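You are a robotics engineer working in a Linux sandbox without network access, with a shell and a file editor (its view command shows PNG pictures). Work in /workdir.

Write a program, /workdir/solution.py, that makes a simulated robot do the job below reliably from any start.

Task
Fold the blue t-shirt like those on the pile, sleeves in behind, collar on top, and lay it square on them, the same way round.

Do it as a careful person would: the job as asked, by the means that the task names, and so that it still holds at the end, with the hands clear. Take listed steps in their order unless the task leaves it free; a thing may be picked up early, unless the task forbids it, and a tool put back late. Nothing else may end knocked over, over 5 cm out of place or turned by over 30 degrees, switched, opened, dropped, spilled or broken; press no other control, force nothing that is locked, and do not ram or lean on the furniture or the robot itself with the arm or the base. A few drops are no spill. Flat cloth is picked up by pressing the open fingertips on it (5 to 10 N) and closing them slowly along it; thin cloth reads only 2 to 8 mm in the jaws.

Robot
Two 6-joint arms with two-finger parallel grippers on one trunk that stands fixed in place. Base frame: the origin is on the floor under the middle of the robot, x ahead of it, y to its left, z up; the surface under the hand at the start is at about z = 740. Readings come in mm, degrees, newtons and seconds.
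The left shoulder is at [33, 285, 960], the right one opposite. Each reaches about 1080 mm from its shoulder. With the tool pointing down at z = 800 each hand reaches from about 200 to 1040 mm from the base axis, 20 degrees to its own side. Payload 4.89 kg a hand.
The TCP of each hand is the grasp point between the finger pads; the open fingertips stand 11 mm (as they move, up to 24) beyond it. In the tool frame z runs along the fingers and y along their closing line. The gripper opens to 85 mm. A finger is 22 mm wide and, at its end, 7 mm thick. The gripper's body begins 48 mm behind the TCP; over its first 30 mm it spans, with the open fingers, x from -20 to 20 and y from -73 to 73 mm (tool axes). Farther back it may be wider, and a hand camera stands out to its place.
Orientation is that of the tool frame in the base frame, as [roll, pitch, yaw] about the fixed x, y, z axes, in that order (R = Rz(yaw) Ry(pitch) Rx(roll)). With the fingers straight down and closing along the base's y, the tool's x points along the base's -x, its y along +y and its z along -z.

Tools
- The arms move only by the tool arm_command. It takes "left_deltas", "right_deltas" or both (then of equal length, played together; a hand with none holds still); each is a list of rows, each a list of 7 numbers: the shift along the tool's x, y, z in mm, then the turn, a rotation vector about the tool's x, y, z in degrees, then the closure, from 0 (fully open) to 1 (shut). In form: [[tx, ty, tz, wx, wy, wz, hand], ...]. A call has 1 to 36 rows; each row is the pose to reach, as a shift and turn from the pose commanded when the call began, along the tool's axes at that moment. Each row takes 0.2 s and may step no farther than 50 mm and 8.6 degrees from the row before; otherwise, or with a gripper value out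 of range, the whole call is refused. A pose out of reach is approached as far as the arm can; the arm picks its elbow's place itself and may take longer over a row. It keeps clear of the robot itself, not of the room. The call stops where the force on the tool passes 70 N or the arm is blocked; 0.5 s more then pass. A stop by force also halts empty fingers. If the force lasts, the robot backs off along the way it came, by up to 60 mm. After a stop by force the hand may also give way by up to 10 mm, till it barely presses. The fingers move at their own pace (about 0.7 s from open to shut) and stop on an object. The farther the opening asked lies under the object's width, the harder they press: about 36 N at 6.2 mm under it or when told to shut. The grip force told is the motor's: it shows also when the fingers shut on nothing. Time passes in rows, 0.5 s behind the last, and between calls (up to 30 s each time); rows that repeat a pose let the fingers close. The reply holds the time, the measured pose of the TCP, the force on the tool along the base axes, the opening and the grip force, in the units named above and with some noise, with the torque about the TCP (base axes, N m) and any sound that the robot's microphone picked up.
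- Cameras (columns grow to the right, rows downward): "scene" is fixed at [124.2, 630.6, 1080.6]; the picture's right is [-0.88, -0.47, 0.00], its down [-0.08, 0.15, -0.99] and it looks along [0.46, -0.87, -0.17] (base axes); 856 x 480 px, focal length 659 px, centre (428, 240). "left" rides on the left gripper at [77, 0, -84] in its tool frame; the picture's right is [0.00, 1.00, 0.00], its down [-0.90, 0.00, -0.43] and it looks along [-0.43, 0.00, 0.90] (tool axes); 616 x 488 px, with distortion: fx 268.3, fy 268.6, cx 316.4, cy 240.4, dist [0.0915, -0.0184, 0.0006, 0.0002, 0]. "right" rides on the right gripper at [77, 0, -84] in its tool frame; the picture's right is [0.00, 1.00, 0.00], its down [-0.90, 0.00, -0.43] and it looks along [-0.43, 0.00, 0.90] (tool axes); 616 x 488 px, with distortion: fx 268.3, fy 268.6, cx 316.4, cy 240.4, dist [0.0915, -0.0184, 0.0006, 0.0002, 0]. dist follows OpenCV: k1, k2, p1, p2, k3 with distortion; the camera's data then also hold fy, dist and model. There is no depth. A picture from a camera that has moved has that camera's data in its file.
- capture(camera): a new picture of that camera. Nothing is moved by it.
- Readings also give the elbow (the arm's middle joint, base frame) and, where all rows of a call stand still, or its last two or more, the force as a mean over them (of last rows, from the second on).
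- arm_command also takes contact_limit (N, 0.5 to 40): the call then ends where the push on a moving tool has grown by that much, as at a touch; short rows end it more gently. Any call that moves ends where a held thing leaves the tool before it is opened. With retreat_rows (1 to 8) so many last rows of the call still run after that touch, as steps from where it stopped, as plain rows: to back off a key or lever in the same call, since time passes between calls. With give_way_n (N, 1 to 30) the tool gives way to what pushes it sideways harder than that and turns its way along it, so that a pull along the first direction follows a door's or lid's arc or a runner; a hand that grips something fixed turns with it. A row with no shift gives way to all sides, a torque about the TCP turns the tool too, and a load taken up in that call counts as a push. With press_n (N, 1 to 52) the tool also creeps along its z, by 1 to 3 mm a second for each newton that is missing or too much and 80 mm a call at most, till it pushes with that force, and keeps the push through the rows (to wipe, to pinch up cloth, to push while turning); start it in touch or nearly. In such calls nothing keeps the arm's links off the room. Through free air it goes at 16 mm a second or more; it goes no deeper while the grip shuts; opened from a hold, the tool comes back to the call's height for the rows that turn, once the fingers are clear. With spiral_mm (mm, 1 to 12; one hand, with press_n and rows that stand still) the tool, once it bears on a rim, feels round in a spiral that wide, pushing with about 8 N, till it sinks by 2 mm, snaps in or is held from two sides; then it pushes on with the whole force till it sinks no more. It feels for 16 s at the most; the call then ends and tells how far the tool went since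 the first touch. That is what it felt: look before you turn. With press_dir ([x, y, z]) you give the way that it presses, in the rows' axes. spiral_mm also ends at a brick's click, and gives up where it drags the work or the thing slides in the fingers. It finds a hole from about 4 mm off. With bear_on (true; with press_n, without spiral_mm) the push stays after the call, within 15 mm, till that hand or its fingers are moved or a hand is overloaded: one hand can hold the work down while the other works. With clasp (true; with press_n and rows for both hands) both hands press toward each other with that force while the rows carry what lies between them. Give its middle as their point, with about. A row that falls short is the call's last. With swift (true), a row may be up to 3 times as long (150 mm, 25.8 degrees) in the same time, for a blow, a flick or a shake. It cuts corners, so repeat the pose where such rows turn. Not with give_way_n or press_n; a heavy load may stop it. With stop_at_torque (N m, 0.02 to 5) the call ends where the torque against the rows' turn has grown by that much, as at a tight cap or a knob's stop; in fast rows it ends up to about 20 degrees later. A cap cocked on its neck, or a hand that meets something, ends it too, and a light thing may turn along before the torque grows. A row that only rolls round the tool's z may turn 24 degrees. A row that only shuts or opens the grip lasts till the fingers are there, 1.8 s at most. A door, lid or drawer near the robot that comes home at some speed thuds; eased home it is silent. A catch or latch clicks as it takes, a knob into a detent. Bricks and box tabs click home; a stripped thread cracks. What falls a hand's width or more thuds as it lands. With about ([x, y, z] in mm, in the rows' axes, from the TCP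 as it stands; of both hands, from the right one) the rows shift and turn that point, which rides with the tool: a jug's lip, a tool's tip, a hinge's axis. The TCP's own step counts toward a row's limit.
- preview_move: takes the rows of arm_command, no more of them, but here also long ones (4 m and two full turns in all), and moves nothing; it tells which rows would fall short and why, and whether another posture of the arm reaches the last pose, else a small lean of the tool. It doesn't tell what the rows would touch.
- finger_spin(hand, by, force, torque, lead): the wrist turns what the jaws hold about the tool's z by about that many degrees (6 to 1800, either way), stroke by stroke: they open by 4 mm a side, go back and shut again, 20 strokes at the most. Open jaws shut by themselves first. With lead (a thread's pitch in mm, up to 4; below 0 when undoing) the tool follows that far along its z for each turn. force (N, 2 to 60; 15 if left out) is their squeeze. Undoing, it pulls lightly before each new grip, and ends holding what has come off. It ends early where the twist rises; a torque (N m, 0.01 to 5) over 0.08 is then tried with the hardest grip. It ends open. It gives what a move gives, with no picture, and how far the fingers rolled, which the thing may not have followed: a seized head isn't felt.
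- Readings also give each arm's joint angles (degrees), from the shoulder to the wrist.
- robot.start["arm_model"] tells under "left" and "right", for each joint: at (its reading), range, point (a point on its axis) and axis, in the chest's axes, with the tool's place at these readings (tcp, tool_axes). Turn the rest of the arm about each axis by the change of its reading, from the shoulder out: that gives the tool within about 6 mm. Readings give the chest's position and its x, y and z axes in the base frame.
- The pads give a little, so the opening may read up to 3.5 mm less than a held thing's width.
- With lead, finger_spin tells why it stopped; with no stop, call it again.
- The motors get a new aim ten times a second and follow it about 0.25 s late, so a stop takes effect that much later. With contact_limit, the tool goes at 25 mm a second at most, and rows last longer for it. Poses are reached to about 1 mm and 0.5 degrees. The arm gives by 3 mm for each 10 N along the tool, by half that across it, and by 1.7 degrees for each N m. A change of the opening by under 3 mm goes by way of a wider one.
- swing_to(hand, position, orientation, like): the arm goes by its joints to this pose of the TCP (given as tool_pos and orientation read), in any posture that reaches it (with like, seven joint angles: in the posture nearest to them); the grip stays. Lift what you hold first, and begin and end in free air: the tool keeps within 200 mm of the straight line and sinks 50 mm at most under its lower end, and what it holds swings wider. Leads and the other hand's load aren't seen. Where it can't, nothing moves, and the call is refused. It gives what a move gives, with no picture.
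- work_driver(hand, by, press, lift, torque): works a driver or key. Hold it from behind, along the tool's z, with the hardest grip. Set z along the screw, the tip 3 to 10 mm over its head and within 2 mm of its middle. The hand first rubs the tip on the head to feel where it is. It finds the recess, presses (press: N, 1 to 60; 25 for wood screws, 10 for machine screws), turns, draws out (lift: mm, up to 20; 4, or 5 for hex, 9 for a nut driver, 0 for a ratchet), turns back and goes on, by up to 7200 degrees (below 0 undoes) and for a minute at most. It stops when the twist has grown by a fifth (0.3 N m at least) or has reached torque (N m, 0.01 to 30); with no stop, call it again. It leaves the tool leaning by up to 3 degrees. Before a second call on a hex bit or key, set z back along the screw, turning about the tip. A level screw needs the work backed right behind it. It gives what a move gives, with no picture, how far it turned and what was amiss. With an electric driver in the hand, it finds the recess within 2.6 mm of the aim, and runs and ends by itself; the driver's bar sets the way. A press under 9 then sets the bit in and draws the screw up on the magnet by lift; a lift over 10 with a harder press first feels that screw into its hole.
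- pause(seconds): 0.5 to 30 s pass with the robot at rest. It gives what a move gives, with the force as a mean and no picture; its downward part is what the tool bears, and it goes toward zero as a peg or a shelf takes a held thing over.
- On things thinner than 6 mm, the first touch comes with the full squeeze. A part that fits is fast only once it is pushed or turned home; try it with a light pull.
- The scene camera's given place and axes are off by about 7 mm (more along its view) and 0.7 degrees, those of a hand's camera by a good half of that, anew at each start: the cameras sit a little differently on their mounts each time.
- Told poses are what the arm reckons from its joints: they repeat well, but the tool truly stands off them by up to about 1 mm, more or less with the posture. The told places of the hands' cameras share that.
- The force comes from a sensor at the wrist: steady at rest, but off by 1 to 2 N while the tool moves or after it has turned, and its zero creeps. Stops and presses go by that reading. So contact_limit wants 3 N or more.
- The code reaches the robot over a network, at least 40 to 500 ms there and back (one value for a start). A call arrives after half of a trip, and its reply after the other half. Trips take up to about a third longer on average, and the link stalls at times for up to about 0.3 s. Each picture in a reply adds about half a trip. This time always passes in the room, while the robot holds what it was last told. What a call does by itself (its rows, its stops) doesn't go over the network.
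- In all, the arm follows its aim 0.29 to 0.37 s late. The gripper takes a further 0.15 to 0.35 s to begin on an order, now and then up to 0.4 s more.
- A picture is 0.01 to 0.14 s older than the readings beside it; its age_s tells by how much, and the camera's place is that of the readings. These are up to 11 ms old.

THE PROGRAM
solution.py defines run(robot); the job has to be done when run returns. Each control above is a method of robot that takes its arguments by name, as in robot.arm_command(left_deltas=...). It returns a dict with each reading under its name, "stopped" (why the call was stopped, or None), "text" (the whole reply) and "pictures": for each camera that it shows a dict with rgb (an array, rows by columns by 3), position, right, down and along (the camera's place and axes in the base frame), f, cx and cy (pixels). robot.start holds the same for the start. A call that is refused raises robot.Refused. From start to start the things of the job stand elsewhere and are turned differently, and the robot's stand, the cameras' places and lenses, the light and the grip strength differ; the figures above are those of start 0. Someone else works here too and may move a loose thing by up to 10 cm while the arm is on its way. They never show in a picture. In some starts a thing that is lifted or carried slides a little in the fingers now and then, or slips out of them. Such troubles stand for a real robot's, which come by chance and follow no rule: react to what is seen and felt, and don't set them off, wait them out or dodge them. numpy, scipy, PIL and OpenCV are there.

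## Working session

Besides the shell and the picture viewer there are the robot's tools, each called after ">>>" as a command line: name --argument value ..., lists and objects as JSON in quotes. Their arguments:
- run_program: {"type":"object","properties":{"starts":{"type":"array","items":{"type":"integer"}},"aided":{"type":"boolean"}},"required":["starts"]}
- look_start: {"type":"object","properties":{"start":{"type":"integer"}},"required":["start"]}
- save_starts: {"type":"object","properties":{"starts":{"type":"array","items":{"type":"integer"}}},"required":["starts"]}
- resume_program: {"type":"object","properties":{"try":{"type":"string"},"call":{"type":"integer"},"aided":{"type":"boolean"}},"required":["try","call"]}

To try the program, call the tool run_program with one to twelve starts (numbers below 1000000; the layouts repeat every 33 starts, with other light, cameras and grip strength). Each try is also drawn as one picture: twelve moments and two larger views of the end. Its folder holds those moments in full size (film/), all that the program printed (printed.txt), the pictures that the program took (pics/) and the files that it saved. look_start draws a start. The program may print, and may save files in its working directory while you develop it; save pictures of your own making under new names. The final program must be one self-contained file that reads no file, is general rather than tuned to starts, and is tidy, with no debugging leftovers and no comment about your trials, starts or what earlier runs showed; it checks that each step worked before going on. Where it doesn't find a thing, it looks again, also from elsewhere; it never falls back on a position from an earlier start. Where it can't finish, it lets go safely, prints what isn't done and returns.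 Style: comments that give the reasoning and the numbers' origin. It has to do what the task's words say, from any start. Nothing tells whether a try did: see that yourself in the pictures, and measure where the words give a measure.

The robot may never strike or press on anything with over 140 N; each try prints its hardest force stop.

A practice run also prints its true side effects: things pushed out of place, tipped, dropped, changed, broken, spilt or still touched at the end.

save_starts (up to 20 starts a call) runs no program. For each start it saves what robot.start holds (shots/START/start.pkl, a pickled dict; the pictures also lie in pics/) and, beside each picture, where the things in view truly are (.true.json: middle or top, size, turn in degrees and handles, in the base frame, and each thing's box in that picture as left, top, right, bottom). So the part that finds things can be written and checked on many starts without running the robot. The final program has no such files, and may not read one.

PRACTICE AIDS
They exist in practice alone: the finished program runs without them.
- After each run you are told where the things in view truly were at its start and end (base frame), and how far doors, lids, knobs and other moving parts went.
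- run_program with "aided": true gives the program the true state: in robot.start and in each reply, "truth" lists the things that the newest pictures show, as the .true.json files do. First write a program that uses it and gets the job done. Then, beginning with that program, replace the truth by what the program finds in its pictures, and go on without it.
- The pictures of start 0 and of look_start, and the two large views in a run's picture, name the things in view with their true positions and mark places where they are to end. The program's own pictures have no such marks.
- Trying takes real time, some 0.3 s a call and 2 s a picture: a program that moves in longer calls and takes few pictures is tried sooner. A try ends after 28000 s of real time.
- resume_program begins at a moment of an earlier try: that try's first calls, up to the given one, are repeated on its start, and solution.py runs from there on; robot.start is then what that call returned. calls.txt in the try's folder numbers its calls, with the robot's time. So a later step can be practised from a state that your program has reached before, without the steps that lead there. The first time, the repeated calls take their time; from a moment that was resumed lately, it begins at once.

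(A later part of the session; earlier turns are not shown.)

```bash
cd /workdir/dev; cat p7_job.py
```

```text
# ------------------------ The job

LAYS = 10           # two to four lays spread a shirt; far more mean that there is no room for it
ATTEMPTS = 4


class Job:
    def __init__(self, robot):
        self.robot, self.body = robot, Body(robot)
        self.corrections = {h: np.zeros(6) for h in HANDS}
        self.pile = self.map = self.top = self.room = self.spot = None
        self.home = {h: self.body.pose(h) for h in HANDS}
        self.shirt_near = self.taken_at = self.views = None
        self.leeway = 0.0       # a fold is first held to more than the job asks, as stacking adds its own error

    # ---- looking

    def pictures(self):
        return [View(self.robot.capture(camera=h)["pictures"][h], h, self.corrections[h]) for h in HANDS]

    def view(self, target, distance, aside=130.0, apart=0.0, ahead=None, turns=(0, 0)):
        """Both cameras look at `target` (or at points `apart` to each side of it), each from its own side."""
        body = self.body
        ahead = bearing(target) if ahead is None else ahead
        for extra in (0, 60, 120):
            left = heading(ahead + 90)
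            cost, route = body.plan([Stop({h: body.viewpoint(h, at(target + s * apart * left, 0), distance,
                                                             ahead + turn, s * (aside + extra) * left)
                                           for h, s, turn in zip(HANDS, (1, -1), turns)}, "fixed")], flips=(0,))
            if cost < body.IMPOSSIBLE:
                self.go(route)
                if min(body.opening.values()) < FULL_OPEN:      # wide fingers hide least, but need room
                    body.grip({h: FULL_OPEN for h in HANDS})
                return self.pictures()
        return []

    def survey(self):
        """Find the blue things, then look at them from several sides: that corrects the cameras'
        places, and gives the pile and the free part of the table."""
        views = self.pictures()
        patch = Patch((650, 0), 800, 4.0)
        for elsewhere in ((600, 0), (550, 350), (550, -350), None):
            blue = opened(np.any([view.colours(patch, 30.0)[1] for view in views], 0), 8)
            blue = patch.xy[blue & (patch.xy[..., 0] > 200)]        # the arms have light blue caps
            if len(blue) > 1000:
                break
            if elsewhere is None:
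                raise Setback("no blue shirts are to be seen")
            views += self.view(np.array(elsewhere, float), 600)
        middle = blue.mean(0)
        ahead = wrap(bearing(np.linalg.eigh(np.cov(blue.T))[1][:, 0]), 180)
        views += self.view(middle + 60 * heading(ahead), 600, 60, 150, ahead)
        for distance, aside, turn in ((430, 20, -80), (430, 60, 75), (380, 0, -150), (380, 0, 0)):
            views += self.view(middle, distance, aside, 150, ahead, (turn, -turn))
        self.corrections = calibrate(views, middle)
        for view in views:
            view.position, view.axes = view.corrected(self.corrections[view.camera])
        self.map = Patch(middle, 800, 4.0)
        pile = find_pile(views, self.map)
        if pile is None:
            raise Setback("the pile of folded shirts is not to be seen")
        self.top = table_top(views, self.map, pile.axes.origin)
        self.note_pile(pile)
        loose = opened(silhouette(views, self.map, 10.0)[0], 3) & (self.room > 0)
        if not blobs(loose, 300):
            raise Setback("no loose shirt is to be seen beside the pile")
        self.shirt_near = self.map.xy[max(blobs(loose, 300), key=np.sum)].mean(0)

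    def note_pile(self, pile):
        """Work out the free table, and the heights that hands and arms must keep above."""
        self.pile, patch = pile, self.map
        under_pile = patch.fill(pile.corners(12))
        free = self.top & ~under_pile
        self.room = (ndimage.distance_transform_edt(free) - ndimage.distance_transform_edt(~free)) * patch.step
        # Whatever is not bare table counts as 70 mm high, except the gap between table and robot.
        behind_edge = np.any([patch.sample(self.top, k * patch.xy) for k in np.linspace(0.3, 0.94, 17)], 0)
        things = cv2.dilate((under_pile | (behind_edge & ~self.top)).astype("u1"), disc(24 / patch.step))
        heights = TABLE + things * max(70.0, pile.height + 10)
        self.body.ground = lambda xy: patch.sample(heights, xy)

    def see_shirt(self, near, distance=560.0, height=4.0):
        """The loose shirt's outline, and whether its print shows."""
        for _ in range(4):
            views = self.views = self.view(near, distance)
            for view in views:
                view.hide(np.array([at(c, h) for c in self.pile.corners(14) for h in (0, self.pile.height)]))
            patch = Patch(near, 480, 2.0)
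            cloth, white, seen = silhouette(views, patch, height)
            cloth = opened(cloth, 2) & (self.map.sample(self.room, patch.xy) > -60)
            found = max(blobs(cloth, 3000), key=np.sum, default=None)
            if found is not None:
                outline = patch.outline(found)
                cut = patch.sample(cv2.dilate((~seen).astype("u1"), disc(3)), outline) > 0
                cut &= ~patch.sample(patch.fill(self.pile.corners(50)), outline)
                near = self.shirt_near = outline.mean(0)
                if cut.sum() < 3:
                    return outline, (white & found).sum() > 500
            distance = min(distance + 80, 700)
        self.shirt_near = None
        raise Setback("the loose shirt is not to be seen")

    # ---- choosing places on the table

    def guess(self, *path):
        return np.minimum(*awkwardness(self.body, path))

    def best_place(self, footprint, guess_for, cost_of):
        """Where to lay something down. All places are rated by room and by a guess at the holds that
        follow; the best are planned in full, the more of them the harder they turn out."""
        def cramped(axes):
            return (np.maximum(45 - self.map.sample(self.room, axes.world(footprint)).min(-1), 0) / 14) ** 2

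        def rated(middle, collar):
            place = centred(footprint, middle, collar)
            return 8 * cramped(place) + cost_of(place), middle, place

        cells = self.map.xy[::5, ::5][self.room[::5, ::5] > 130]
        middles, collars = np.repeat(cells, 36, 0), np.tile(np.arange(0.0, 360, 10), len(cells))
        axes = centred(footprint, middles[:, None], collars[:, None])
        guesses = cramped(axes) + guess_for(axes)
        best = (np.inf,)
        for tried in range(1, 13):
            k = guesses.argmin()
            best = min(best, rated(middles[k], collars[k]), key=itemgetter(0))
            if best[0] < 16 * tried:
                return best[2]
            guesses[(np.linalg.norm(middles - middles[k], axis=1) < 70) & (abs(wrap(collars - collars[k])) < 15)] = np.inf
        for _ in range(3):      # at the limit of reach a small shift or turn may do it
            for step in np.vstack([np.diag([20, 20, 7]), -np.diag([20, 20, 7])]):
                if best[0] > self.body.IMPOSSIBLE:
                    best = min(best, rated(best[1] + step[:2], best[2].collar + step[2]), key=itemgetter(0))
        return best[2]

    def fold_cost(self, place, from_here=False):
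        """What the folds and the way to the pile would cost with the shirt flat in this place, and how far
        it had best be drawn toward the robot once its near side is folded in."""
        (width, length), side = self.pile.size, near_side(place)
        cost = lambda *steps: sum(Hold(self.body, *step[:3], from_here=from_here).cost for step in steps)

        def rest(axes):
            return cost(side_fold(axes, CORNERS * [-side, 1], width), hem_fold(axes, mirrored(GRIP_U, HEM[1]), length),
                        stacking(axes, length, self.pile, self.short(length)))

        best = (rest(place), 0)
        half_folded = np.minimum(PATTERN, (width / 2, np.inf)) * [side, 1]
        rooms = [self.map.sample(self.room, place.world(half_folded + [side * way, 0])).min() for way in range(0, 161, 20)]
        way = 20 * np.sum(np.minimum.accumulate(rooms)[1:] >= min(rooms[0], 30))
        if best[0] > 150 and way:
            best = min(best, (80 + cost(sliding(place, way)) + rest(Axes(place.world((side * way, 0)), place.collar)), way))
        return cost(side_fold(place, CORNERS * [side, 1], width)) + best[0], best[1]

    def short(self, length):
        """By how much the hands fall short of hanging the packet over the pile's collar."""
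        for short in np.arange(0.0, 100, 3):
            points = self.pile.axes.world(mirrored(GRIP_U, short - length / 2 - 4))
            poses = [np.r_[at(p, length + self.pile.height + 26), self.pile.axes.collar + 90, 0, 0] for p in points]
            if all(self.body.choices(h, Stop(None), pose)[0][0] < self.body.IMPOSSIBLE for h, pose in zip(HANDS, poses)):
                return short
        return 0.0

    def choose_spot(self):
        """Where the shirt should lie face down to be folded."""
        length = self.pile.size[1]

        def drawback(axes, side):
            """The trailing hem corner bunches up if it sweeps over the pile. Where the shirt can only be laid
            toward its right, the first lay ends face up, which costs one more."""
            sweep = (HEM * [-1, 1] - np.outer((20, 50, 80, 110), heading(LEVEL))) * [side, 1]
            return (self.body.ground(axes.world(sweep)) > TABLE).sum(-1) + (side < 0)

        def guess_for(axes):
            lays = [self.guess((axes.world((CORNERS + [DRAG + 20, -100]) * [-side, 1]), 420)) + 3 * drawback(axes, side)
                    for side in (1, -1)]
            folds = [self.guess((axes.world((CORNERS - [(50, 20), (20, 5)]) * [side, 1]), 0)) for side in (1, -1)]
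            hem = [(axes.world(mirrored(GRIP_U, v)), 0) for v in (HEM[1] + 30, 80)]
            to_pile = [(axes.world(mirrored(GRIP_U, length)), 0), (self.pile.axes.world(mirrored(-GRIP_U, length)), 0)]
            return np.minimum(*lays) + sum(folds) + self.guess(*hem) + self.guess(*to_pile)

        def cost_of(place):
            lay = np.inf
            for side in (1, -1):
                if lay > 30 * drawback(place, side):
                    lay = min(lay, 30 * drawback(place, side) + self.side_hold(place, CORNERS * [-side, 1], place, side, False)[0])
            # A laid shirt lies up to 4 degrees askew; the folds must be possible either way.
            askew = [centred(PATTERN, place.world(PATTERN.mean(0)), place.collar + turn) for turn in (-4, 4)]
            return lay + np.mean([self.fold_cost(axes)[0] for axes in askew])

        self.spot = self.best_place(PATTERN[::3], guess_for, cost_of)

    def side_hold(self, axes, corners, place, side, from_here=True):
        """Cost and hold for a lay by one side. With the hands level the shirt hangs evenly between them;
        drawn straight across, which is only for want of reach, it tends to pleat."""
        best = (np.inf,)
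        for slant, drawback in ((LEVEL, 0), (0.0, 200)):
            if best[0] > drawback:
                hold = Hold(self.body, *side_lay(self.body, axes, corners, place, side, slant), from_here=from_here)
                best = min(best, (hold.cost + drawback, hold), key=itemgetter(0))
        return best

    # ---- handling

    def go(self, route, until=None):
        if not self.body.play(route, until):
            raise Setback(f"a move fell short ({self.body.now['stopped'] or 'out of reach'})")

    def take(self, hold):
        body = self.body
        if hold.cost >= body.IMPOSSIBLE:
            raise Setback("the cloth is out of reach")
        body.opening = {h: hold.opening for h in HANDS}
        self.go(hold.route, "over")
        # The force sensors' zero creeps by up to 10 N, and a press goes by their reading.
        idle = self.robot.pause(seconds=0.5)
        self.taken_at = {h: body.pose(h) for h in HANDS}
        self.go(hold.route, "down")
        for h, shift, pinch in hold.pinches:
            self.pinch(h, shift, pinch, idle[h + "_force"][2])

    def pinch(self, hand, shift, pinch, idle_force):
        """Press the fingertips on and shut them slowly; after a miss, try deeper and harder."""
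        body = self.body
        down = body.pose(hand)
        for tries, force in enumerate((7.0, 9.0, 10.0, 10.0)):
            if tries:
                again = down + tries * np.r_[6 * unit(shift) - 0.7 * UP, 0, 0, 0]
                raised = np.r_[30 * UP, 0, 0, 0]
                body.opening[hand] = pinch.opening
                body.command({hand: [body.pose(hand) + raised] * 2 + [again + raised] * 3 + [again + raised / 3, again]})
            # With the zero too far off no press can be asked for; the fingers' own lengthening then gives 7 N.
            press = dict(press_n=max(force + idle_force, 1.0), press_dir=(-body.frame(hand)[2]).tolist())
            body.grip({hand: 0.0}, 6, {hand: shift}, **(press if force + idle_force > 0 else {}))
            if body.now[hand + "_gripper_width"] > (max(pinch.layers - (tries > 0), min(pinch.layers, 2)) - 0.7) * LAYER:
                return
        raise Setback("the cloth could not be pinched")

    def check_held(self):
        """Two layers of this cloth read 1.4 mm or more; empty jaws read 0."""
        if min(self.body.now[h + "_gripper_width"] for h in HANDS) < 0.6:
            raise Setback("a hand holds no cloth")

    def carry(self, hold, until):
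        self.go(hold.route, until)
        self.check_held()

    def tauten(self, most):
        """Move the hands apart until the cloth pulls, and give the width at which it is just taut."""
        body = self.body
        line = body.tip("left") - body.tip("right")
        step = np.r_[unit(line), 0, 0, 0] * (most - np.linalg.norm(line)) / 2
        body.play([(Stop(None, speed=25.0), {h: body.pose(h) + s * step for h, s in zip(HANDS, (1, -1))})], contact_limit=3)
        return np.linalg.norm(body.tip("left") - body.tip("right"))

    def put_down(self, hold):
        """The hands move on while they open, so that the rear finger does not push the cloth back."""
        self.carry(hold, "laid")
        shifts = {h: 15 * np.r_[hold.forward, abs(self.body.frame(h)[2, 1])] for h in HANDS}
        self.body.grip({h: 30.0 for h in HANDS}, 3, shifts)
        self.taken_at = None
        self.go(hold.route)

    def let_go(self):
        """Bring whatever is held back to where it was taken up, and open the fingers low over the table."""
        body = self.body
        if self.taken_at:
            high = {h: np.r_[pose[:2], max(pose[2], body.tip(h)[2]), pose[3:]] for h, pose in self.taken_at.items()}
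            low = {h: pose - np.r_[50 * UP, 0, 0, 0] for h, pose in self.taken_at.items()}
            cost, route = body.plan([Stop(high, speed=150.0), Stop(low, speed=120.0)], flips=(0,))
            if cost < body.IMPOSSIBLE:
                body.play(route)
        body.grip({h: OPENING for h in HANDS}, 2)
        self.taken_at = None

    def withdraw(self):
        """Raise the hands and take them to their places at the start: together, or one first."""
        body = self.body
        raised = {h: body.pose(h) + np.r_[max(TABLE + 200 - body.tip(h)[2], 0) * UP, 0, 0, 0] for h in HANDS}
        ways = [[raised, self.home], [self.home]] + [[raised, {**raised, h: self.home[h]}, self.home] for h in HANDS]
        cost, route = min((body.plan([Stop(poses) for poses in way]) for way in ways), key=itemgetter(0))
        if cost < body.IMPOSSIBLE:
            body.play(route)

    # ---- the steps

    def open_out(self, shirt):
        """Hang a crumpled shirt up by its two farthest tips and draw it out on the table."""
        body, tips = self.body, shirt.tips()
        if cross(tips[0] - tips[1], shirt.outline.mean(0) - tips[1]) < 0:
            tips = tips[::-1]       # so the side that lies on top stays on top
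        pinches = [Pinch(tip - INSET * heading(shirt.outward(tip)), shirt.outward(tip), (-60, 60)) for tip in tips]
        half = min(np.linalg.norm(tips[0] - tips[1]), 440) / 2
        # The cloth comes to lie up to 390 mm behind the hands, askew to one side or the other.
        half_print = np.array([(150, -10), (205, 190), (205, 272), (30, 385)], float)
        footprint = resample(np.vstack([half_print, half_print[::-1] * [-1, 1]]), 30)
        lay = lambda place: laying(body, pinches, place.world(mirrored(half, 0)), -place.v, 380.0)

        def onward(axes):
            return 2 * self.guess((axes.world([(170, 100), (130, 330)]), 0), (self.spot.world(side_points(0)), 0))

        def guess_for(axes):
            ends = [(axes.world(mirrored(half, v)), height) for v, height in ((380 + DRAG, 400), (0, 0))]
            return self.guess((tips, 0), *ends) + onward(axes)

        place = self.best_place(footprint, guess_for, lambda p: Hold(body, *lay(p), from_here=False).cost + 8 * onward(p))
        return self.hang_and_lay(Hold(body, *lay(place)), 40, 8)

    def hang_and_lay(self, hold, slack, ease):
        """The route is planned for the widest hold; the cloth is lifted `slack` narrower, then pulled taut."""
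        most = hold.width()
        self.take(hold)
        hold.narrow(self.body, min(most - slack, np.linalg.norm(self.body.tip("left") - self.body.tip("right"))), "hung")
        self.carry(hold, "hung")
        hold.narrow(self.body, self.tauten(most + ease) - ease)
        self.put_down(hold)
        return np.mean([self.body.tip(h)[:2] for h in HANDS], 0) - 200 * hold.forward

    def lay_by_side(self, shirt, by_left):
        """Hung by the cuff and the hem corner of one side, the shirt and its other sleeve fall straight.
        It is taken by the wearer's left or right as wished, and laid face down, as far as reach allows.
        Gives where it lies then, and whether it was taken by the left."""
        left = -1 if shirt.face_up else 1
        options = []
        for side, toward in product((1, -1), repeat=2):
            cost, hold = self.side_hold(shirt.axes, shirt.corners(side), self.spot, toward)
            ends_face_up = shirt.face_up != (side != toward)
            cost += 450 * ((side == left) != by_left) + (400 if side == left else 120) * ends_face_up
            options.append((cost, hold, side == left))
        _, hold, by_left = min(options, key=itemgetter(0))
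        return self.hang_and_lay(hold, 45, 20), by_left

    def look(self, near):
        return Shirt(*self.see_shirt(near))

    def spread(self):
        """Lay the shirt out until it lies flat and face down. A pleat of 15 mm across it takes
        3.5 % off its area; the demands ease a little with each lay."""
        shirt, by_left = self.look(self.shirt_near), False
        for lays in range(LAYS + 1):
            ease = max(lays - 3, 0)
            if (shirt.spread > 0.978 - 0.008 * ease and shirt.flaw() < 22 + 5 * ease and not shirt.face_up
                    and shirt.wrinkles(self.views) < 13 + 2 * ease):
                cost, way = self.fold_cost(shirt.axes, True)
                if cost < self.body.IMPOSSIBLE:
                    return shirt, way
            if lays == LAYS:
                raise Impasse("the shirt will not lie flat within reach")
            if shirt.spread > 0.55 and min(shirt.disorder(1), shirt.disorder(-1)) < 155:
                near, by_left = self.lay_by_side(shirt, not by_left)
            else:
                near, by_left = self.open_out(shirt), False
            shirt = self.look(near)

    def follow(self, shirt, untouched, height):
        """Look again after a fold; the part of the outline that was left alone tells any shift."""
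        outline, face_up = self.see_shirt(shirt.middle, 500.0, height)
        local = shirt.local()
        return Shirt(outline, face_up, align(local[untouched(*local.T)], outline, shirt.axes, scale=5.0)[0])

    def turn_over(self, step):
        hold = Hold(self.body, *step)
        self.take(hold)
        self.put_down(hold)

    def fold_side(self, shirt, side):
        width = self.pile.size[0]
        self.turn_over(side_fold(shirt.axes, shirt.corners(side), width))
        shirt = self.follow(shirt, lambda u, v: (side * u < 0) | ((side * u < 65) & (v < 100)), 7.0)
        off = [side * shirt.edge((0, v), (side, 0))[0] - fold_line(v, width) for v in range(60, 400, 20)]
        if max(off) > 20 + self.leeway or np.mean(off[:9]) < -10 - self.leeway:
            raise Setback("a side did not fold in straight")
        return shirt

    def draw_near(self, shirt, way):
        body, shift = self.body, near_side(shirt.axes) * way * shirt.axes.u
        self.take(Hold(body, *sliding(shirt.axes, way), True))
        self.taken_at = None
        for move in (np.r_[shift, 0], 80 * UP):
            body.grip(dict(body.opening), int(np.linalg.norm(move) // 18), {h: move for h in HANDS})
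        moved = Shirt(shirt.outline + shift, False, Axes(shirt.axes.origin + shift, shirt.axes.collar))
        moved = self.follow(moved, lambda u, v: abs(u) < HEM[0] + 10, 7.0)
        if moved.spread < shirt.spread - 0.04:
            raise Setback("the shirt crumpled as it was drawn nearer")
        return moved

    def fold_hem(self, shirt):
        length = self.pile.size[1]
        v = shirt.edge((0, 0), (0, 1))[1] - INSET
        across = [shirt.edge((0, v), (side, 0))[0] - side * 20 for side in (1, -1)]
        across = np.mean(across) + np.array([0.5, -0.5]) * max(across[0] - across[1], 112)
        self.turn_over(hem_fold(shirt.axes, np.array([shirt.edge((u, 0), (0, 1)) for u in across]), length))
        packet = self.follow(shirt, lambda u, v: v < length - 60, 14.0)
        size = fit_box(packet.outline, packet.axes.collar)[1]
        if abs(size - self.pile.size).max() > 18 + self.leeway:
            raise Setback("the hem did not fold up to the pile's size")
        return packet

    def stack(self, packet):
        box, (_, length) = fit_box(packet.outline, packet.axes.collar)
        axes = Axes(box.origin, (box.collar + packet.axes.collar) / 2)
        hold = Hold(self.body, *stacking(Axes(axes.world((0, -length / 2)), axes.collar), length, self.pile, self.short(length)))
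        self.take(hold)
        self.carry(hold, "hung")
        self.carry(hold, "above")
        self.put_down(hold)

    def pile_views(self):
        near = self.pile.axes.origin
        return self.view(near, 420, ahead=self.pile.axes.collar) + self.view(near, 420, turns=(-70, 70))

    def see_pile(self):
        return Folded(self.pile_views(), self.pile.axes.origin)

    def faults(self):
        """What is amiss with the shirt on the pile. The limits are those of a neat fold."""
        pile, views = self.pile, self.pile_views()
        top = Folded(views, pile.axes.origin)
        if top.height < pile.height + 15:
            raise Setback("the shirt has not come to lie on the pile")
        u, v = pile.axes.local(top.outline).T
        edges = np.array([np.percentile(u, 85), -np.percentile(u, 15), -v.min(), v.max()])
        # A flap low at a side shows only from that side; seen so, a neat side bulges by 6 mm too.
        patch = Patch(pile.axes.origin, 200, 2.0)
        sides = [opened(view.colours(patch, pile.height + 5)[1], 2) & patch.fill(pile.corners(45)) for view in views[:2]]
        juts = [np.max(s * pile.axes.local(patch.xy[cloth])[:, 0], initial=0) - max(edge, pile.size[0] / 2) - 6
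                for s, cloth, edge in zip((1, -1), sides, edges)]
        checks = {"its edges lie over 25 mm off the pile's": abs(edges - np.repeat(pile.size / 2, 2)).max() > 25,
                  "it is not smooth and square": top.fullness < 0.84 or top.height > pile.height + 48,
                  "it does not lie face up, the same way round": (len(top.print) < 0.4 * len(pile.print)
                                                                  or abs(wrap(top.axes.collar - pile.axes.collar)) > 10),
                  "cloth sticks out by over 15 mm": max(juts) > 15}
        return [fault for fault, found in checks.items() if found]

    def attempt(self):
        if self.shirt_near is None:
            self.survey()
            self.choose_spot()
        shirt, way = self.spread()
        side = near_side(shirt.axes)
        shirt = self.fold_side(shirt, side)
        if way:
            shirt = self.draw_near(shirt, way)
        shirt = self.fold_side(shirt, -side)
        self.note_pile(self.see_pile())     # it may have been moved meanwhile
        self.stack(self.fold_hem(shirt))
        return self.faults()

    def work(self):
        """Gives what is not done in the end."""
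        for setbacks in range(ATTEMPTS):
            self.leeway = 3.0 * setbacks
            try:
                faults = self.attempt()
                self.withdraw()
                return faults
            except (Setback, self.robot.Refused) as trouble:
                print(f"Setback: {trouble}.")
                self.let_go()
                self.withdraw()
                if isinstance(trouble, Impasse):
                    break
        return ["the shirt is not folded and stacked"]


def run(robot):
    faults = Job(robot).work()
    print("Not done: " + "; ".join(faults) + "." if faults else "The shirt lies folded on the pile.")
```

```bash
cd /workdir/dev; cat p3_see.py p4_scene.py p5_shirt.py
```

```text
# ------------------------ Seeing

class Patch:
    """A square-pixel map of part of a level plane; rows run along x, columns along y."""

    def __init__(self, centre, half, step):
        self.step, self.origin = step, np.asarray(centre[:2], float) - half
        ticks = np.arange(0, 2 * half, step)
        self.xy = np.stack(np.meshgrid(ticks, ticks, indexing="ij"), -1) + self.origin

    def sample(self, image, xy):
        index = np.clip(np.rint((xy - self.origin) / self.step).astype(int), 0, len(image) - 1)
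        return image[index[..., 0], index[..., 1]]

    def outline(self, mask, spacing=4.0):
        """The largest blob's outline, anticlockwise, as evenly spaced points."""
        contours = cv2.findContours(mask.astype("u1"), cv2.RETR_EXTERNAL, cv2.CHAIN_APPROX_NONE)[0]
        points = max(contours, key=cv2.contourArea)[:, 0, ::-1] * self.step + self.origin
        return resample(ndimage.gaussian_filter1d(points, 1.0, axis=0, mode="wrap"), spacing)

    def fill(self, outline):
        mask = np.zeros(self.xy.shape[:2], "u1")
        corners = np.rint((outline - self.origin)[:, ::-1] / self.step).astype("i4")
        return cv2.fillPoly(mask, [corners], 1) > 0


def area_of(outline):
    return 0.5 * cross(outline, np.roll(outline, -1, 0)).sum()


def resample(outline, spacing):
    outline = outline if area_of(outline) > 0 else outline[::-1]
    ring = np.vstack([outline, outline[:1]])
    length = np.r_[0, np.cumsum(np.linalg.norm(np.diff(ring, axis=0), axis=1))]
    ticks = np.linspace(0, length[-1], max(int(length[-1] / spacing), 8), endpoint=False)
    return np.column_stack([np.interp(ticks, length, column) for column in ring.T])


class View:
    """One picture with its camera's place."""

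    def __init__(self, picture, camera, correction=np.zeros(6)):
        self.camera, self.rgb = camera, np.asarray(picture["rgb"], "u1")
        self.told = (np.array(picture["position"], float),
                     np.column_stack([picture[k] for k in ("right", "down", "along")]))
        self.position, self.axes = self.corrected(correction)
        self.lens = np.array([[picture["f"], 0, picture["cx"]],
                              [0, picture.get("fy", picture["f"]), picture["cy"]], [0, 0, 1]], float)
        self.distortion = np.array(picture.get("dist", np.zeros(5)), float)
        self.clear = self.unhidden()

    def corrected(self, correction):
        """Place and axes after a small shift (mm) and turn (degrees) in the camera's own axes."""
        position, axes = self.told
        return position + axes @ correction[:3], axes @ Rotation.from_rotvec(correction[3:], degrees=True).as_matrix()

    def unhidden(self):
        """Pixels that the hand's own fingers leave free: these are dark and rise from the lower edge,
        to no higher than the picture's middle."""
        bright = cv2.GaussianBlur(self.rgb, (0, 0), 1.5).max(2)
        dark = bright < 0.55 * np.percentile(bright, 80)
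        dark[:len(dark) // 2 + 10] = False
        dark = cv2.morphologyEx(dark.astype("u1"), cv2.MORPH_CLOSE, np.ones((15, 15), "u1"))
        labels = ndimage.label(dark)[0]
        fingers = np.isin(labels, labels[-1][labels[-1] > 0])
        return cv2.dilate(fingers.astype("u1"), np.ones((19, 19), "u1")) == 0

    def pixels(self, points):
        local = (points - self.position) @ self.axes
        x, y = np.moveaxis(local[..., :2] / np.maximum(local[..., 2:], 1.0), -1, 0)
        k1, k2, p1, p2, k3 = self.distortion
        r2 = np.minimum(x * x + y * y, 3.0)       # the lens model turns back far outside the picture
        gain = 1 + r2 * (k1 + r2 * (k2 + r2 * k3))
        u = self.lens[0, 0] * (x * gain + 2 * p1 * x * y + p2 * (r2 + 2 * x * x)) + self.lens[0, 2]
        v = self.lens[1, 1] * (y * gain + 2 * p2 * x * y + p1 * (r2 + 2 * y * y)) + self.lens[1, 2]
        return np.where(r2 < 3.0, u, -99).astype("f4"), np.where(r2 < 3.0, v, -99).astype("f4")

    def hide(self, points):
        """Leave out the pixels covered by the convex body with these corners."""
        u, v = self.pixels(points)
        corners = np.column_stack([u, v])[u != -99]
        if len(corners) > 2:
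            self.clear &= cv2.fillConvexPoly(np.zeros(self.clear.shape, "u1"), cv2.convexHull(corners.astype("i4")), 1) == 0

    def from_above(self, patch, height):
        """The picture laid onto the plane so high over the table, and where it covers that plane."""
        u, v = self.pixels(np.dstack([patch.xy, np.full(patch.xy.shape[:2], TABLE + height)]))
        seen = cv2.remap(self.clear.astype("f4"), u, v, cv2.INTER_LINEAR) > 0.99
        return cv2.remap(self.rgb, u, v, cv2.INTER_LINEAR), seen

    def colours(self, patch, height):
        """Masks of the patch: seen, blue cloth, bare table, and not blue but bright (print).
        The table is grey, so its colour tells each picture's cast and exposure."""
        image, seen = self.from_above(patch, height)
        log = np.log(cv2.GaussianBlur(image.astype("f4"), (0, 0), 0.8) + 12)
        blue, green, light = log[..., 2] - log[..., 0], log[..., 1] - log[..., ::2].mean(2), log.mean(2)
        grey = seen & (abs(blue) < 0.25) & (abs(green) < 0.1) & (light > np.log(85))
        if grey.sum() > 200:
            blue, green, light = (c - np.median(c[grey]) for c in (blue, green, light))
        else:
            light = light - np.log(170)
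        glaring = (image[..., 2] > 250) & (image[..., 0] < 225)     # overexposed, the cloth turns pale cyan
        cloth = seen & np.where(glaring, (blue > 0.17) & (green < 0.7 * blue), (blue > 0.26) & (green < 0.42 * blue))
        table = seen & (abs(blue) < 0.1) & (abs(green) < 0.055) & (light > -0.55) & (light < 0.3)
        return seen, cloth, table, seen & ~cloth & (blue < 0.26) & (light > -0.15)


def landmarks(view, patch):
    """SIFT features of the view from above, which looks alike from any pose, with their rays."""
    image, seen = view.from_above(patch, 20.0)
    grey = cv2.createCLAHE(2.0).apply(image[..., 0])
    mask = cv2.erode(seen.astype("u1"), np.ones((11, 11), "u1"))
    keys, codes = cv2.SIFT_create(900, contrastThreshold=0.025, enable_precise_upscale=True).detectAndCompute(grey, mask)
    xy = np.array([k.pt[::-1] for k in keys]).reshape(-1, 2) * patch.step + patch.origin
    rays = unit(np.column_stack([xy, np.full(len(xy), TABLE + 20.0)]) - view.position) @ view.axes
    return xy, rays, codes


def calibrate(views, centre):
    """The hand cameras sit about 4 mm and 0.4 degrees off their told places, which is 6 mm on the
    table. Find the corrections that make the rays to the same landmark meet."""
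    patch = Patch(centre, 640, 1.6)
    marks = [landmarks(view, patch) for view in views]
    pairs = []
    for a, b in combinations(range(len(views)), 2):
        if min(len(marks[a][0]), len(marks[b][0])) < 2:
            continue
        found = cv2.BFMatcher().knnMatch(marks[a][2], marks[b][2], k=2)
        i, j = np.array([(m.queryIdx, m.trainIdx) for m, n in found if m.distance < 0.75 * n.distance], int).reshape(-1, 2).T
        near = np.linalg.norm(marks[a][0][i] - marks[b][0][j], axis=1) < 90
        pairs.append((a, b, marks[a][1][i[near]], marks[b][1][j[near]]))

    def misses(x):
        places = [view.corrected(x.reshape(2, 6)[HANDS.index(view.camera)]) for view in views]
        gaps = [unit(np.cross(ra @ places[a][1].T, rb @ places[b][1].T)) @ (places[a][0] - places[b][0])
                for a, b, ra, rb in pairs]
        gaps = np.concatenate([[0.0], *gaps])
        # False matches count little (Cauchy, 1 mm); the told places count by their stated errors.
        return np.r_[np.sign(gaps) * np.sqrt(np.log1p(gaps ** 2)), x / np.tile([2.5] * 3 + [0.25] * 3, 2)]

    return dict(zip(HANDS, least_squares(misses, np.zeros(12), max_nfev=40).x.reshape(2, 6)))


def disc(radius):
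    return cv2.getStructuringElement(cv2.MORPH_ELLIPSE, (2 * int(radius) + 1,) * 2)


def opened(mask, radius):
    return cv2.morphologyEx(mask.astype("u1"), cv2.MORPH_OPEN, disc(radius)) > 0


def closed(mask, radius):
    return cv2.morphologyEx(mask.astype("u1"), cv2.MORPH_CLOSE, disc(radius)) > 0


def blobs(mask, least):
    labels, count = ndimage.label(mask)
    return [labels == k for k in np.flatnonzero(np.bincount(labels.ravel()) >= least) if k]


def silhouette(views, patch, height):
    """Where the plane at this height cuts through garments: the cells that (nearly) every view
    that sees them shows as cloth or as print enclosed by cloth. Also the print, and what was seen."""
    seen, cloth, white = (np.zeros(patch.xy.shape[:2]) for _ in range(3))
    for view in views:
        sees, blue, _, bright = view.colours(patch, height)
        solid = sees & ~np.any(blobs(opened(sees & ~blue, 1), 14000 / patch.step ** 2), axis=0)
        solid &= closed(blue, 30 / patch.step)
        seen, cloth, white = seen + sees, cloth + solid, white + (solid & bright)
    return (cloth > 0.8 * seen), (white > 0.5 * seen), seen > 0


def fit_box(outline, angle):
    """The box around an outline, turned like the rectangle that best follows its sides (rounded
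    corners and lumps count little there). Gives its axes, from its middle, and (width, length)."""
    def misses(x):
        return (np.abs(Axes(x[:2], x[2]).local(outline)) - x[3:] / 2).max(1)

    guess = np.r_[outline.mean(0), angle, 0.95 * np.ptp(Axes((0, 0), angle).local(outline), axis=0)]
    axes = Axes((0, 0), least_squares(misses, guess, loss="soft_l1", f_scale=2.0).x[2])
    u, v = axes.local(outline).T
    bounds = np.array([np.percentile(u, [5, 95]), [v.min(), v.max()]])
    return Axes(axes.world(bounds.mean(1)), axes.collar), np.ptp(bounds, axis=1)


class Folded:
    """The top of a stack of folded shirts: middle, the way the collar points, size, height, print."""

    def __init__(self, views, near):
        patch = Patch(near, 200, 2.0)
        inner = np.linalg.norm(patch.xy - near, axis=-1) < 110
        self.height = min(range(10, 130, 3), key=lambda height: self.disagreement(views, near, height))
        # The rounded edges lie about 10 mm lower than the top.
        cloth = opened(silhouette(views, patch, self.height - 10)[0], 2)
        cloth = closed(max(blobs(cloth, 1), key=lambda blob: (blob & inner).sum()), 30)     # print may reach the edge
        self.outline = patch.outline(cloth)
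        _, sides, angle = cv2.minAreaRect(self.outline.astype("f4"))
        axes, self.size = fit_box(self.outline, angle + 90 * (sides[1] > sides[0]))
        self.fullness = area_of(self.outline) / self.size.prod()
        # The print is on the chest, so the collar is at the other end.
        self.print = patch.xy[cloth & silhouette(views, patch, self.height)[1]]
        self.axes = Axes(axes.origin, wrap(axes.collar + 180 * (axes.local(self.print)[:, 1].sum() < 0)))

    @staticmethod
    def disagreement(views, near, height):
        """Laid onto the plane of the top shirt, all views show its print in the same place."""
        patch = Patch(near, 100, 3.0)
        layers = [view.colours(patch, height) for view in views]
        seen, white = sum(layer[0].astype(float) for layer in layers), sum(layer[3].astype(float) for layer in layers)
        return (white * (seen - white)).sum() / max((white * (seen - 1)).sum(), 1)

    def corners(self, margin=0.0):
        signs = np.array([[1, 1], [1, -1], [-1, -1], [-1, 1]])
        return self.axes.world(signs * (self.size / 2 + margin))


def find_pile(views, patch):
    """Of the blue things, the pile is the rectangle with a print on it."""
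    cloth = opened(silhouette(views, patch, 45.0)[0], 40 / patch.step)
    stacks = [Folded(views, patch.xy[blob].mean(0)) for blob in blobs(cloth, 15000 / patch.step ** 2)]
    stacks = [s for s in stacks if s.fullness > 0.82 and len(s.print) > 300]
    return max(stacks, key=lambda s: s.fullness, default=None)


def table_top(views, patch, inside):
    """The stretch of table, bare or under cloth, around a point that is known to be on it."""
    layers = [view.colours(patch, 0.0) for view in views]
    seen = sum(layer[0].astype(int) for layer in layers)
    top = sum((layer[1] | layer[2]).astype(int) for layer in layers) > 0.5 * seen
    top = opened(closed(top | silhouette(views, patch, 0.0)[0], 6 / patch.step), 70 / patch.step)
    labels = ndimage.label(top)[0]
    return top & (labels == patch.sample(labels, inside))


# Half the outline of such a shirt lying flat, (u, v) in mm as measured from above: back of the
# neck, collar point, shoulder, the cuff's two corners, armpit, hem corner.
HALF_PATTERN = np.array([(0, 10), (25, 8), (46, 0), (58, 13), (100, 30), (150, 50),
                         (205, 77), (252, 115), (199, 193), (157, 182), (157, 432)], float)
PATTERN = resample(np.vstack([HALF_PATTERN, HALF_PATTERN[:0:-1] * [-1, 1]]), 8.0)
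CUFF, ARMPIT, HEM = HALF_PATTERN[[7, 9, 10]]
CORNERS = np.array([CUFF, HEM])


def align(model, outline, axes, mutual=False, scale=15.0):
    """Shift and turn `axes` until the `model` points (in these axes) lie on the outline; points
    more than about `scale` off count little. Gives the axes and the mean distance left."""
    on_outline, on_model = cKDTree(outline), cKDTree(model)
    for _ in range(25):
        a, b = model, outline[on_outline.query(axes.world(model))[1]]
        if mutual:
            a, b = np.vstack([a, model[on_model.query(axes.local(outline))[1]]]), np.vstack([b, outline])
        gaps = np.linalg.norm(axes.world(a) - b, axis=1)
        weights = 1 / (1 + (gaps / scale) ** 2)
        from_middle, to_middle = np.average(a, 0, weights), np.average(b, 0, weights)
        a, b = axes.world(a) - axes.world(from_middle), b - to_middle
        collar = axes.collar + np.degrees(np.arctan2(weights @ cross(a, b), weights @ (a * b).sum(1)))
        axes = Axes(Axes(to_middle, collar).world(-from_middle), collar)
    return axes, np.minimum(gaps, 50).mean()


class Shirt:
    """The loose shirt as it is seen from above."""

    def __init__(self, outline, face_up, axes=None):
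        self.outline, self.face_up, self.axes = outline, face_up, axes
        self.middle = (outline.min(0) + outline.max(0)) / 2
        self.spread = area_of(outline) / area_of(PATTERN)
        if axes is None:
            guesses = [centred(PATTERN, outline.mean(0), collar) for collar in range(0, 360, 15)]
            fits = [align(PATTERN, outline[::2], guess, True) for guess in guesses]
            self.axes, self.misfit = min(fits, key=lambda fit: fit[1] + 0.1 * self.stray_notches(fit[0]))
            if self.misfit < 10:        # nearly flat: the body alone gives the axes, wherever the sleeves lie
                self.axes = align(PATTERN[abs(PATTERN[:, 0]) <= HEM[0]], outline, self.axes, scale=6.0)[0]

    def stray_notches(self, axes):
        """How far the outline's notches lie from the armpits: this tells a side from the hem."""
        before, after = np.roll(self.outline, 8, 0), np.roll(self.outline, -8, 0)
        depth = np.maximum(cross(unit(after - before), self.outline - before), 0.01)
        off = np.linalg.norm(abs(axes.local(self.outline)) - ARMPIT, axis=1)
        return np.average(np.minimum(off, 200), weights=depth ** 3)

    def local(self):
        return self.axes.local(self.outline)

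    def extreme(self, direction, v_range=(-np.inf, np.inf)):
        """The outline's farthest point in a direction, in the shirt's axes."""
        points = self.local()
        outside = abs(points[:, 1] - np.clip(points[:, 1], *v_range))
        return points[np.argmax(points @ direction - 10 * outside)]

    def edge(self, start, direction):
        """Where the ray from `start` last leaves the outline, in the shirt's axes."""
        start, direction = np.array(start, float), np.array(direction, float)
        points = self.local() - start
        along, off = points @ direction, abs(cross(points, direction))
        return start + direction * along[off < off.min() + 3].max()

    def corners(self, side):
        """The cuff's upper corner and the hem's corner on one side, in the shirt's axes."""
        return np.array([self.extreme((side, -0.15), (20, 230)), self.extreme((side, 1))])

    def disorder(self, side):
        """How far the two corners of a side lie from where a flat shirt has them, in sum."""
        return np.linalg.norm(abs(self.corners(side)) - CORNERS, axis=1).sum()

    def flaw(self):
        """How far the outline strays from the flat shirt's, at worst."""
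        points = self.local()
        return max(cKDTree(points).query(PATTERN)[0].max(), cKDTree(PATTERN).query(points)[0].max())

    def wrinkles(self, views):
        """How much the body's shading varies over 10 to 30 mm, per mille; the knit alone gives about 9."""
        patch = Patch(self.middle, 300, 2.0)
        body = (abs(self.axes.local(patch.xy) - (0, 230)) < (130, 160)).all(-1)
        total, count = 0.0, 0
        for view in views:
            image, seen = view.from_above(patch, 4.0)
            red, seen = np.log(image[..., 0] + 12.0), cv2.erode(seen.astype("u1"), disc(8))
            total, count = total + seen * (cv2.GaussianBlur(red, (0, 0), 2) - cv2.GaussianBlur(red, (0, 0), 6)), count + seen
        return 1000 * (total / np.maximum(count, 1))[body].std()

    def tips(self):
        """The two points of the outline that lie farthest apart."""
        apart = np.linalg.norm(self.outline[:, None] - self.outline, axis=-1)
        return self.outline[list(np.unravel_index(apart.argmax(), apart.shape))]

    def outward(self, tip):
        """The direction in which a corner of the outline points."""
        nearby = self.outline[np.linalg.norm(self.outline - tip, axis=1) < 45]
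        return bearing(tip - nearby.mean(0) + 5 * unit(tip - self.middle))
```

```bash
cd /workdir/dev; cat mk.sh ecommon.py e25.py ed.py; cat ../tmp/dryall.sh; ls ../tmp | tr '\n' ' '
```

```text
cd /workdir/dev; (cat p[0-9]_*.py; echo; echo) | cat - dbg.py ecommon.py $1 > ../solution.py
import inspect as _insp
R1=lambda v:np.round(np.asarray(v,float)).astype(int).tolist()
def dump(name,**k): _pickle.dump(k,open(name+".pk","wb"))
def why(b,route):
    for i,(st,p) in enumerate(route):
        B=[];out=[]
        for h in HANDS:
            a=b.arms[h]; sp,spin,bend,balls=a.posture(p[h][:3],leaned(p[h][3],p[h][None,4:])); B.append(balls)
            rough=a.side*(p[h][3]-bearing(p[h][:3]-a.base))-12; spin=rough+wrap(spin-rough); up=balls[:,2:-5]
            room=(up[...,2]-Arm.RADII[2:-5]-b.ground(up[...,:2]))[0]; post=(np.hypot(balls[...,0]-a.base[0],balls[...,1])-Arm.RADII-50).min()
            out+=[(h,k,round(float(v))) for k,v in dict(reach=6-sp[0],spin=abs(spin[0])-168,bend=100*(.3-bend[0]),post=-post,**{"room%d"%(room.argmin()+2):3-room.min()}).items() if v>0]
        g=gaps_between(*B)[0,0]
        if out or g<8: LOG("#why",i,st.name,st.kind,out,"gap %.0f"%g,[R1(p[h]) for h in HANDS])
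class Dev(Job):
    def survey(s):
        Job.survey(s); p=s.pile; LOG("#pile",R1(p.axes.origin),round(p.axes.collar,1),R1(p.size),p.height); dump("corr",**s.corrections)
    def choose_spot(s,*a):
        t=_time.process_time(); r=Job.choose_spot(s,*a); LOG("#spot",R1(s.spot.origin),s.spot.collar,"cpu %.1f"%(_time.process_time()-t)); return r
    def take(s,hold):
        LOG("#hold",_insp.stack()[2].function,round(hold.cost,1),"ways",",".join("%s%.0f"%(h[0],wrap(bearing(-x)-p.outward)) for h,x,p in hold.pinches),[(st.name,[R1(p[h]) for h in HANDS]) for st,p in hold.route if st.name in("down","laid")])
        if hold.cost>=1000: why(s.body,hold.route)
        if __import__("os").environ.get("ROUTE")==_insp.stack()[1].function: [print(st.name,st.kind,[R1(p[h]) for h in HANDS]) for st,p in hold.route]
        dump("h%03d"%s.robot.n,pts=[(st.name,[p[h].copy() for h in HANDS]) for st,p in hold.route if st.name in("down","laid")],shifts={h:x for h,x,_ in hold.pinches})
        Job.take(s,hold); LOG("#width",[s.body.now[h+"_gripper_width"] for h in HANDS])
    def tauten(s,most):
        d=lambda:round(np.linalg.norm(s.body.tip("left")-s.body.tip("right"))); a=d(); w=Job.tauten(s,most); LOG("#taut",a,d(),bool(s.body.now["stopped"])); return w
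    def carry(s,hold,until):
        names=[f.function for f in _insp.stack()]
        Job.carry(s,hold,until)
        if "stack" in names: LOG("#"+until,s.robot.n); until=="above" and s.robot.capture(camera="scene")
    def note(s,sh):
        dump("s%03d"%s.robot.n,outline=sh.outline,origin=sh.axes.origin,collar=sh.axes.collar)
        LOG("#shirt",s.robot.n,R1(sh.axes.origin),round(sh.axes.collar,1),"spread %.3f misfit %.1f flaw %.0f"%(sh.spread,getattr(sh,"misfit",0),sh.flaw()),sh.face_up,"L",R1([sh.edge(np.array([u,0]),(0,1))[1] for u in(-50,0,50)]),"W",R1([[sh.edge(np.array([0,v]),(k,0))[0] for k in(-1,1)] for v in(60,120,190,280,370) if v<sh.local()[:,1].max()]))
        return sh
    def look(s,near): sh=Job.look(s,near); LOG("#wr %.1f"%sh.wrinkles(s.views)); return s.note(sh)
    def lay_by_side(s,sh,l):
        s.vary(); r=Job.lay_by_side(s,sh,l); LOG("#lay","B" if r[1] else "A"); return r
    def vary(s): pass
    def pile_views(s): s.pv=Job.pile_views(s); return s.pv
    def let_go(s): LOG("#!",__import__("sys").exc_info()[1]); Job.let_go(s)
    def follow(s,*a): return s.note(Job.follow(s,*a))
    def faults(s):
        r=Job.faults(s); LOG("#! faults",r); p=s.pile; f=Folded(s.pv,p.axes.origin)
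        LOG("#final",R1(p.axes.local(f.axes.origin)),"ang %.1f"%wrap(f.axes.collar-p.axes.collar),R1(f.size),"h",f.height,"full %.2f"%f.fullness,"print",len(f.print),R1(p.axes.local(f.print.mean(0))) if len(f.print) else None,{k:s.robot.truth["blue t-shirt"][k] for k in("top_z",)} if s.robot.truth else "")
        if s.robot.truth: LOG("#corners",R1(p.axes.local(np.array(s.robot.truth["blue t-shirt"]["own_corners"])[:,:2])),R1(p.axes.local(s.robot.truth["blue t-shirt"]["neck"][:2])))
        s.robot.capture(camera="scene"); return r
HEAPS=[[524,-29],[464,-84],[785,-289],[517,12],[478,-126],[486,-219],[558,-231],[666,-31],[501,-63],[660,-90],[780,-110],[367,-36],[484,-65],[385,-196],[394,-306],[742,133],[494,-42],[529,-119],[567,-41],[486,-29],[429,-45],[587,-160],[629,281],[602,-131],[473,-185],[437,-137],[488,-36],[407,-183],[522,-182],[849,283],[537,-164],[756,-18],[621,-78]]
def layout(r): return int(np.linalg.norm(np.array(HEAPS)-r.truth["blue t-shirt"]["centre"][:2],axis=1).argmin()) if "blue t-shirt" in r.truth else -1
def run(robot):
    global LAYS,ATTEMPTS
    LAYS,ATTEMPTS=7,1; Dev(Spy(robot)).work()
def sub(f,a,b):
    s=open('/workdir/dev/'+f).read(); assert s.count(a)==1,(f,s.count(a),a); open('/workdir/dev/'+f,'w').write(s.replace(a,b))
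def between(f,a,b,new):
    s=open('/workdir/dev/'+f).read(); i=s.index(a); j=s.index(b,i) if b else len(s); open('/workdir/dev/'+f,'w').write(s[:i]+new+s[j:])
cd /workdir/tmp; export OMP_NUM_THREADS=1 OPENBLAS_NUM_THREADS=1; echo ${@:-$(ls maps | sed 's/.pkl//' | sort -n)} | xargs -n1 -P2 sh -c 'python3 dry2.py $0 2>&1 | awk "/!!/{if(n++<3)print;next}{print}" | tail -4'
a.png b.png c.png caps.py chk.py corr021.pkl dry.py dry1.txt dry2.py dryall.sh fin.py fin2.py foldtab.py hang.py hemtab.py holdpic.py lays.py laytab.py log.txt maps maps.py mkmap.py mkset.py mont.py pat.py pr.py pr2.py refault.py res.pkl seq.py seq2.py set.pkl show.py skew.py sp2.py spots.py sum.py t.py t1.py t2.py tab.py tops.py why.py 
```

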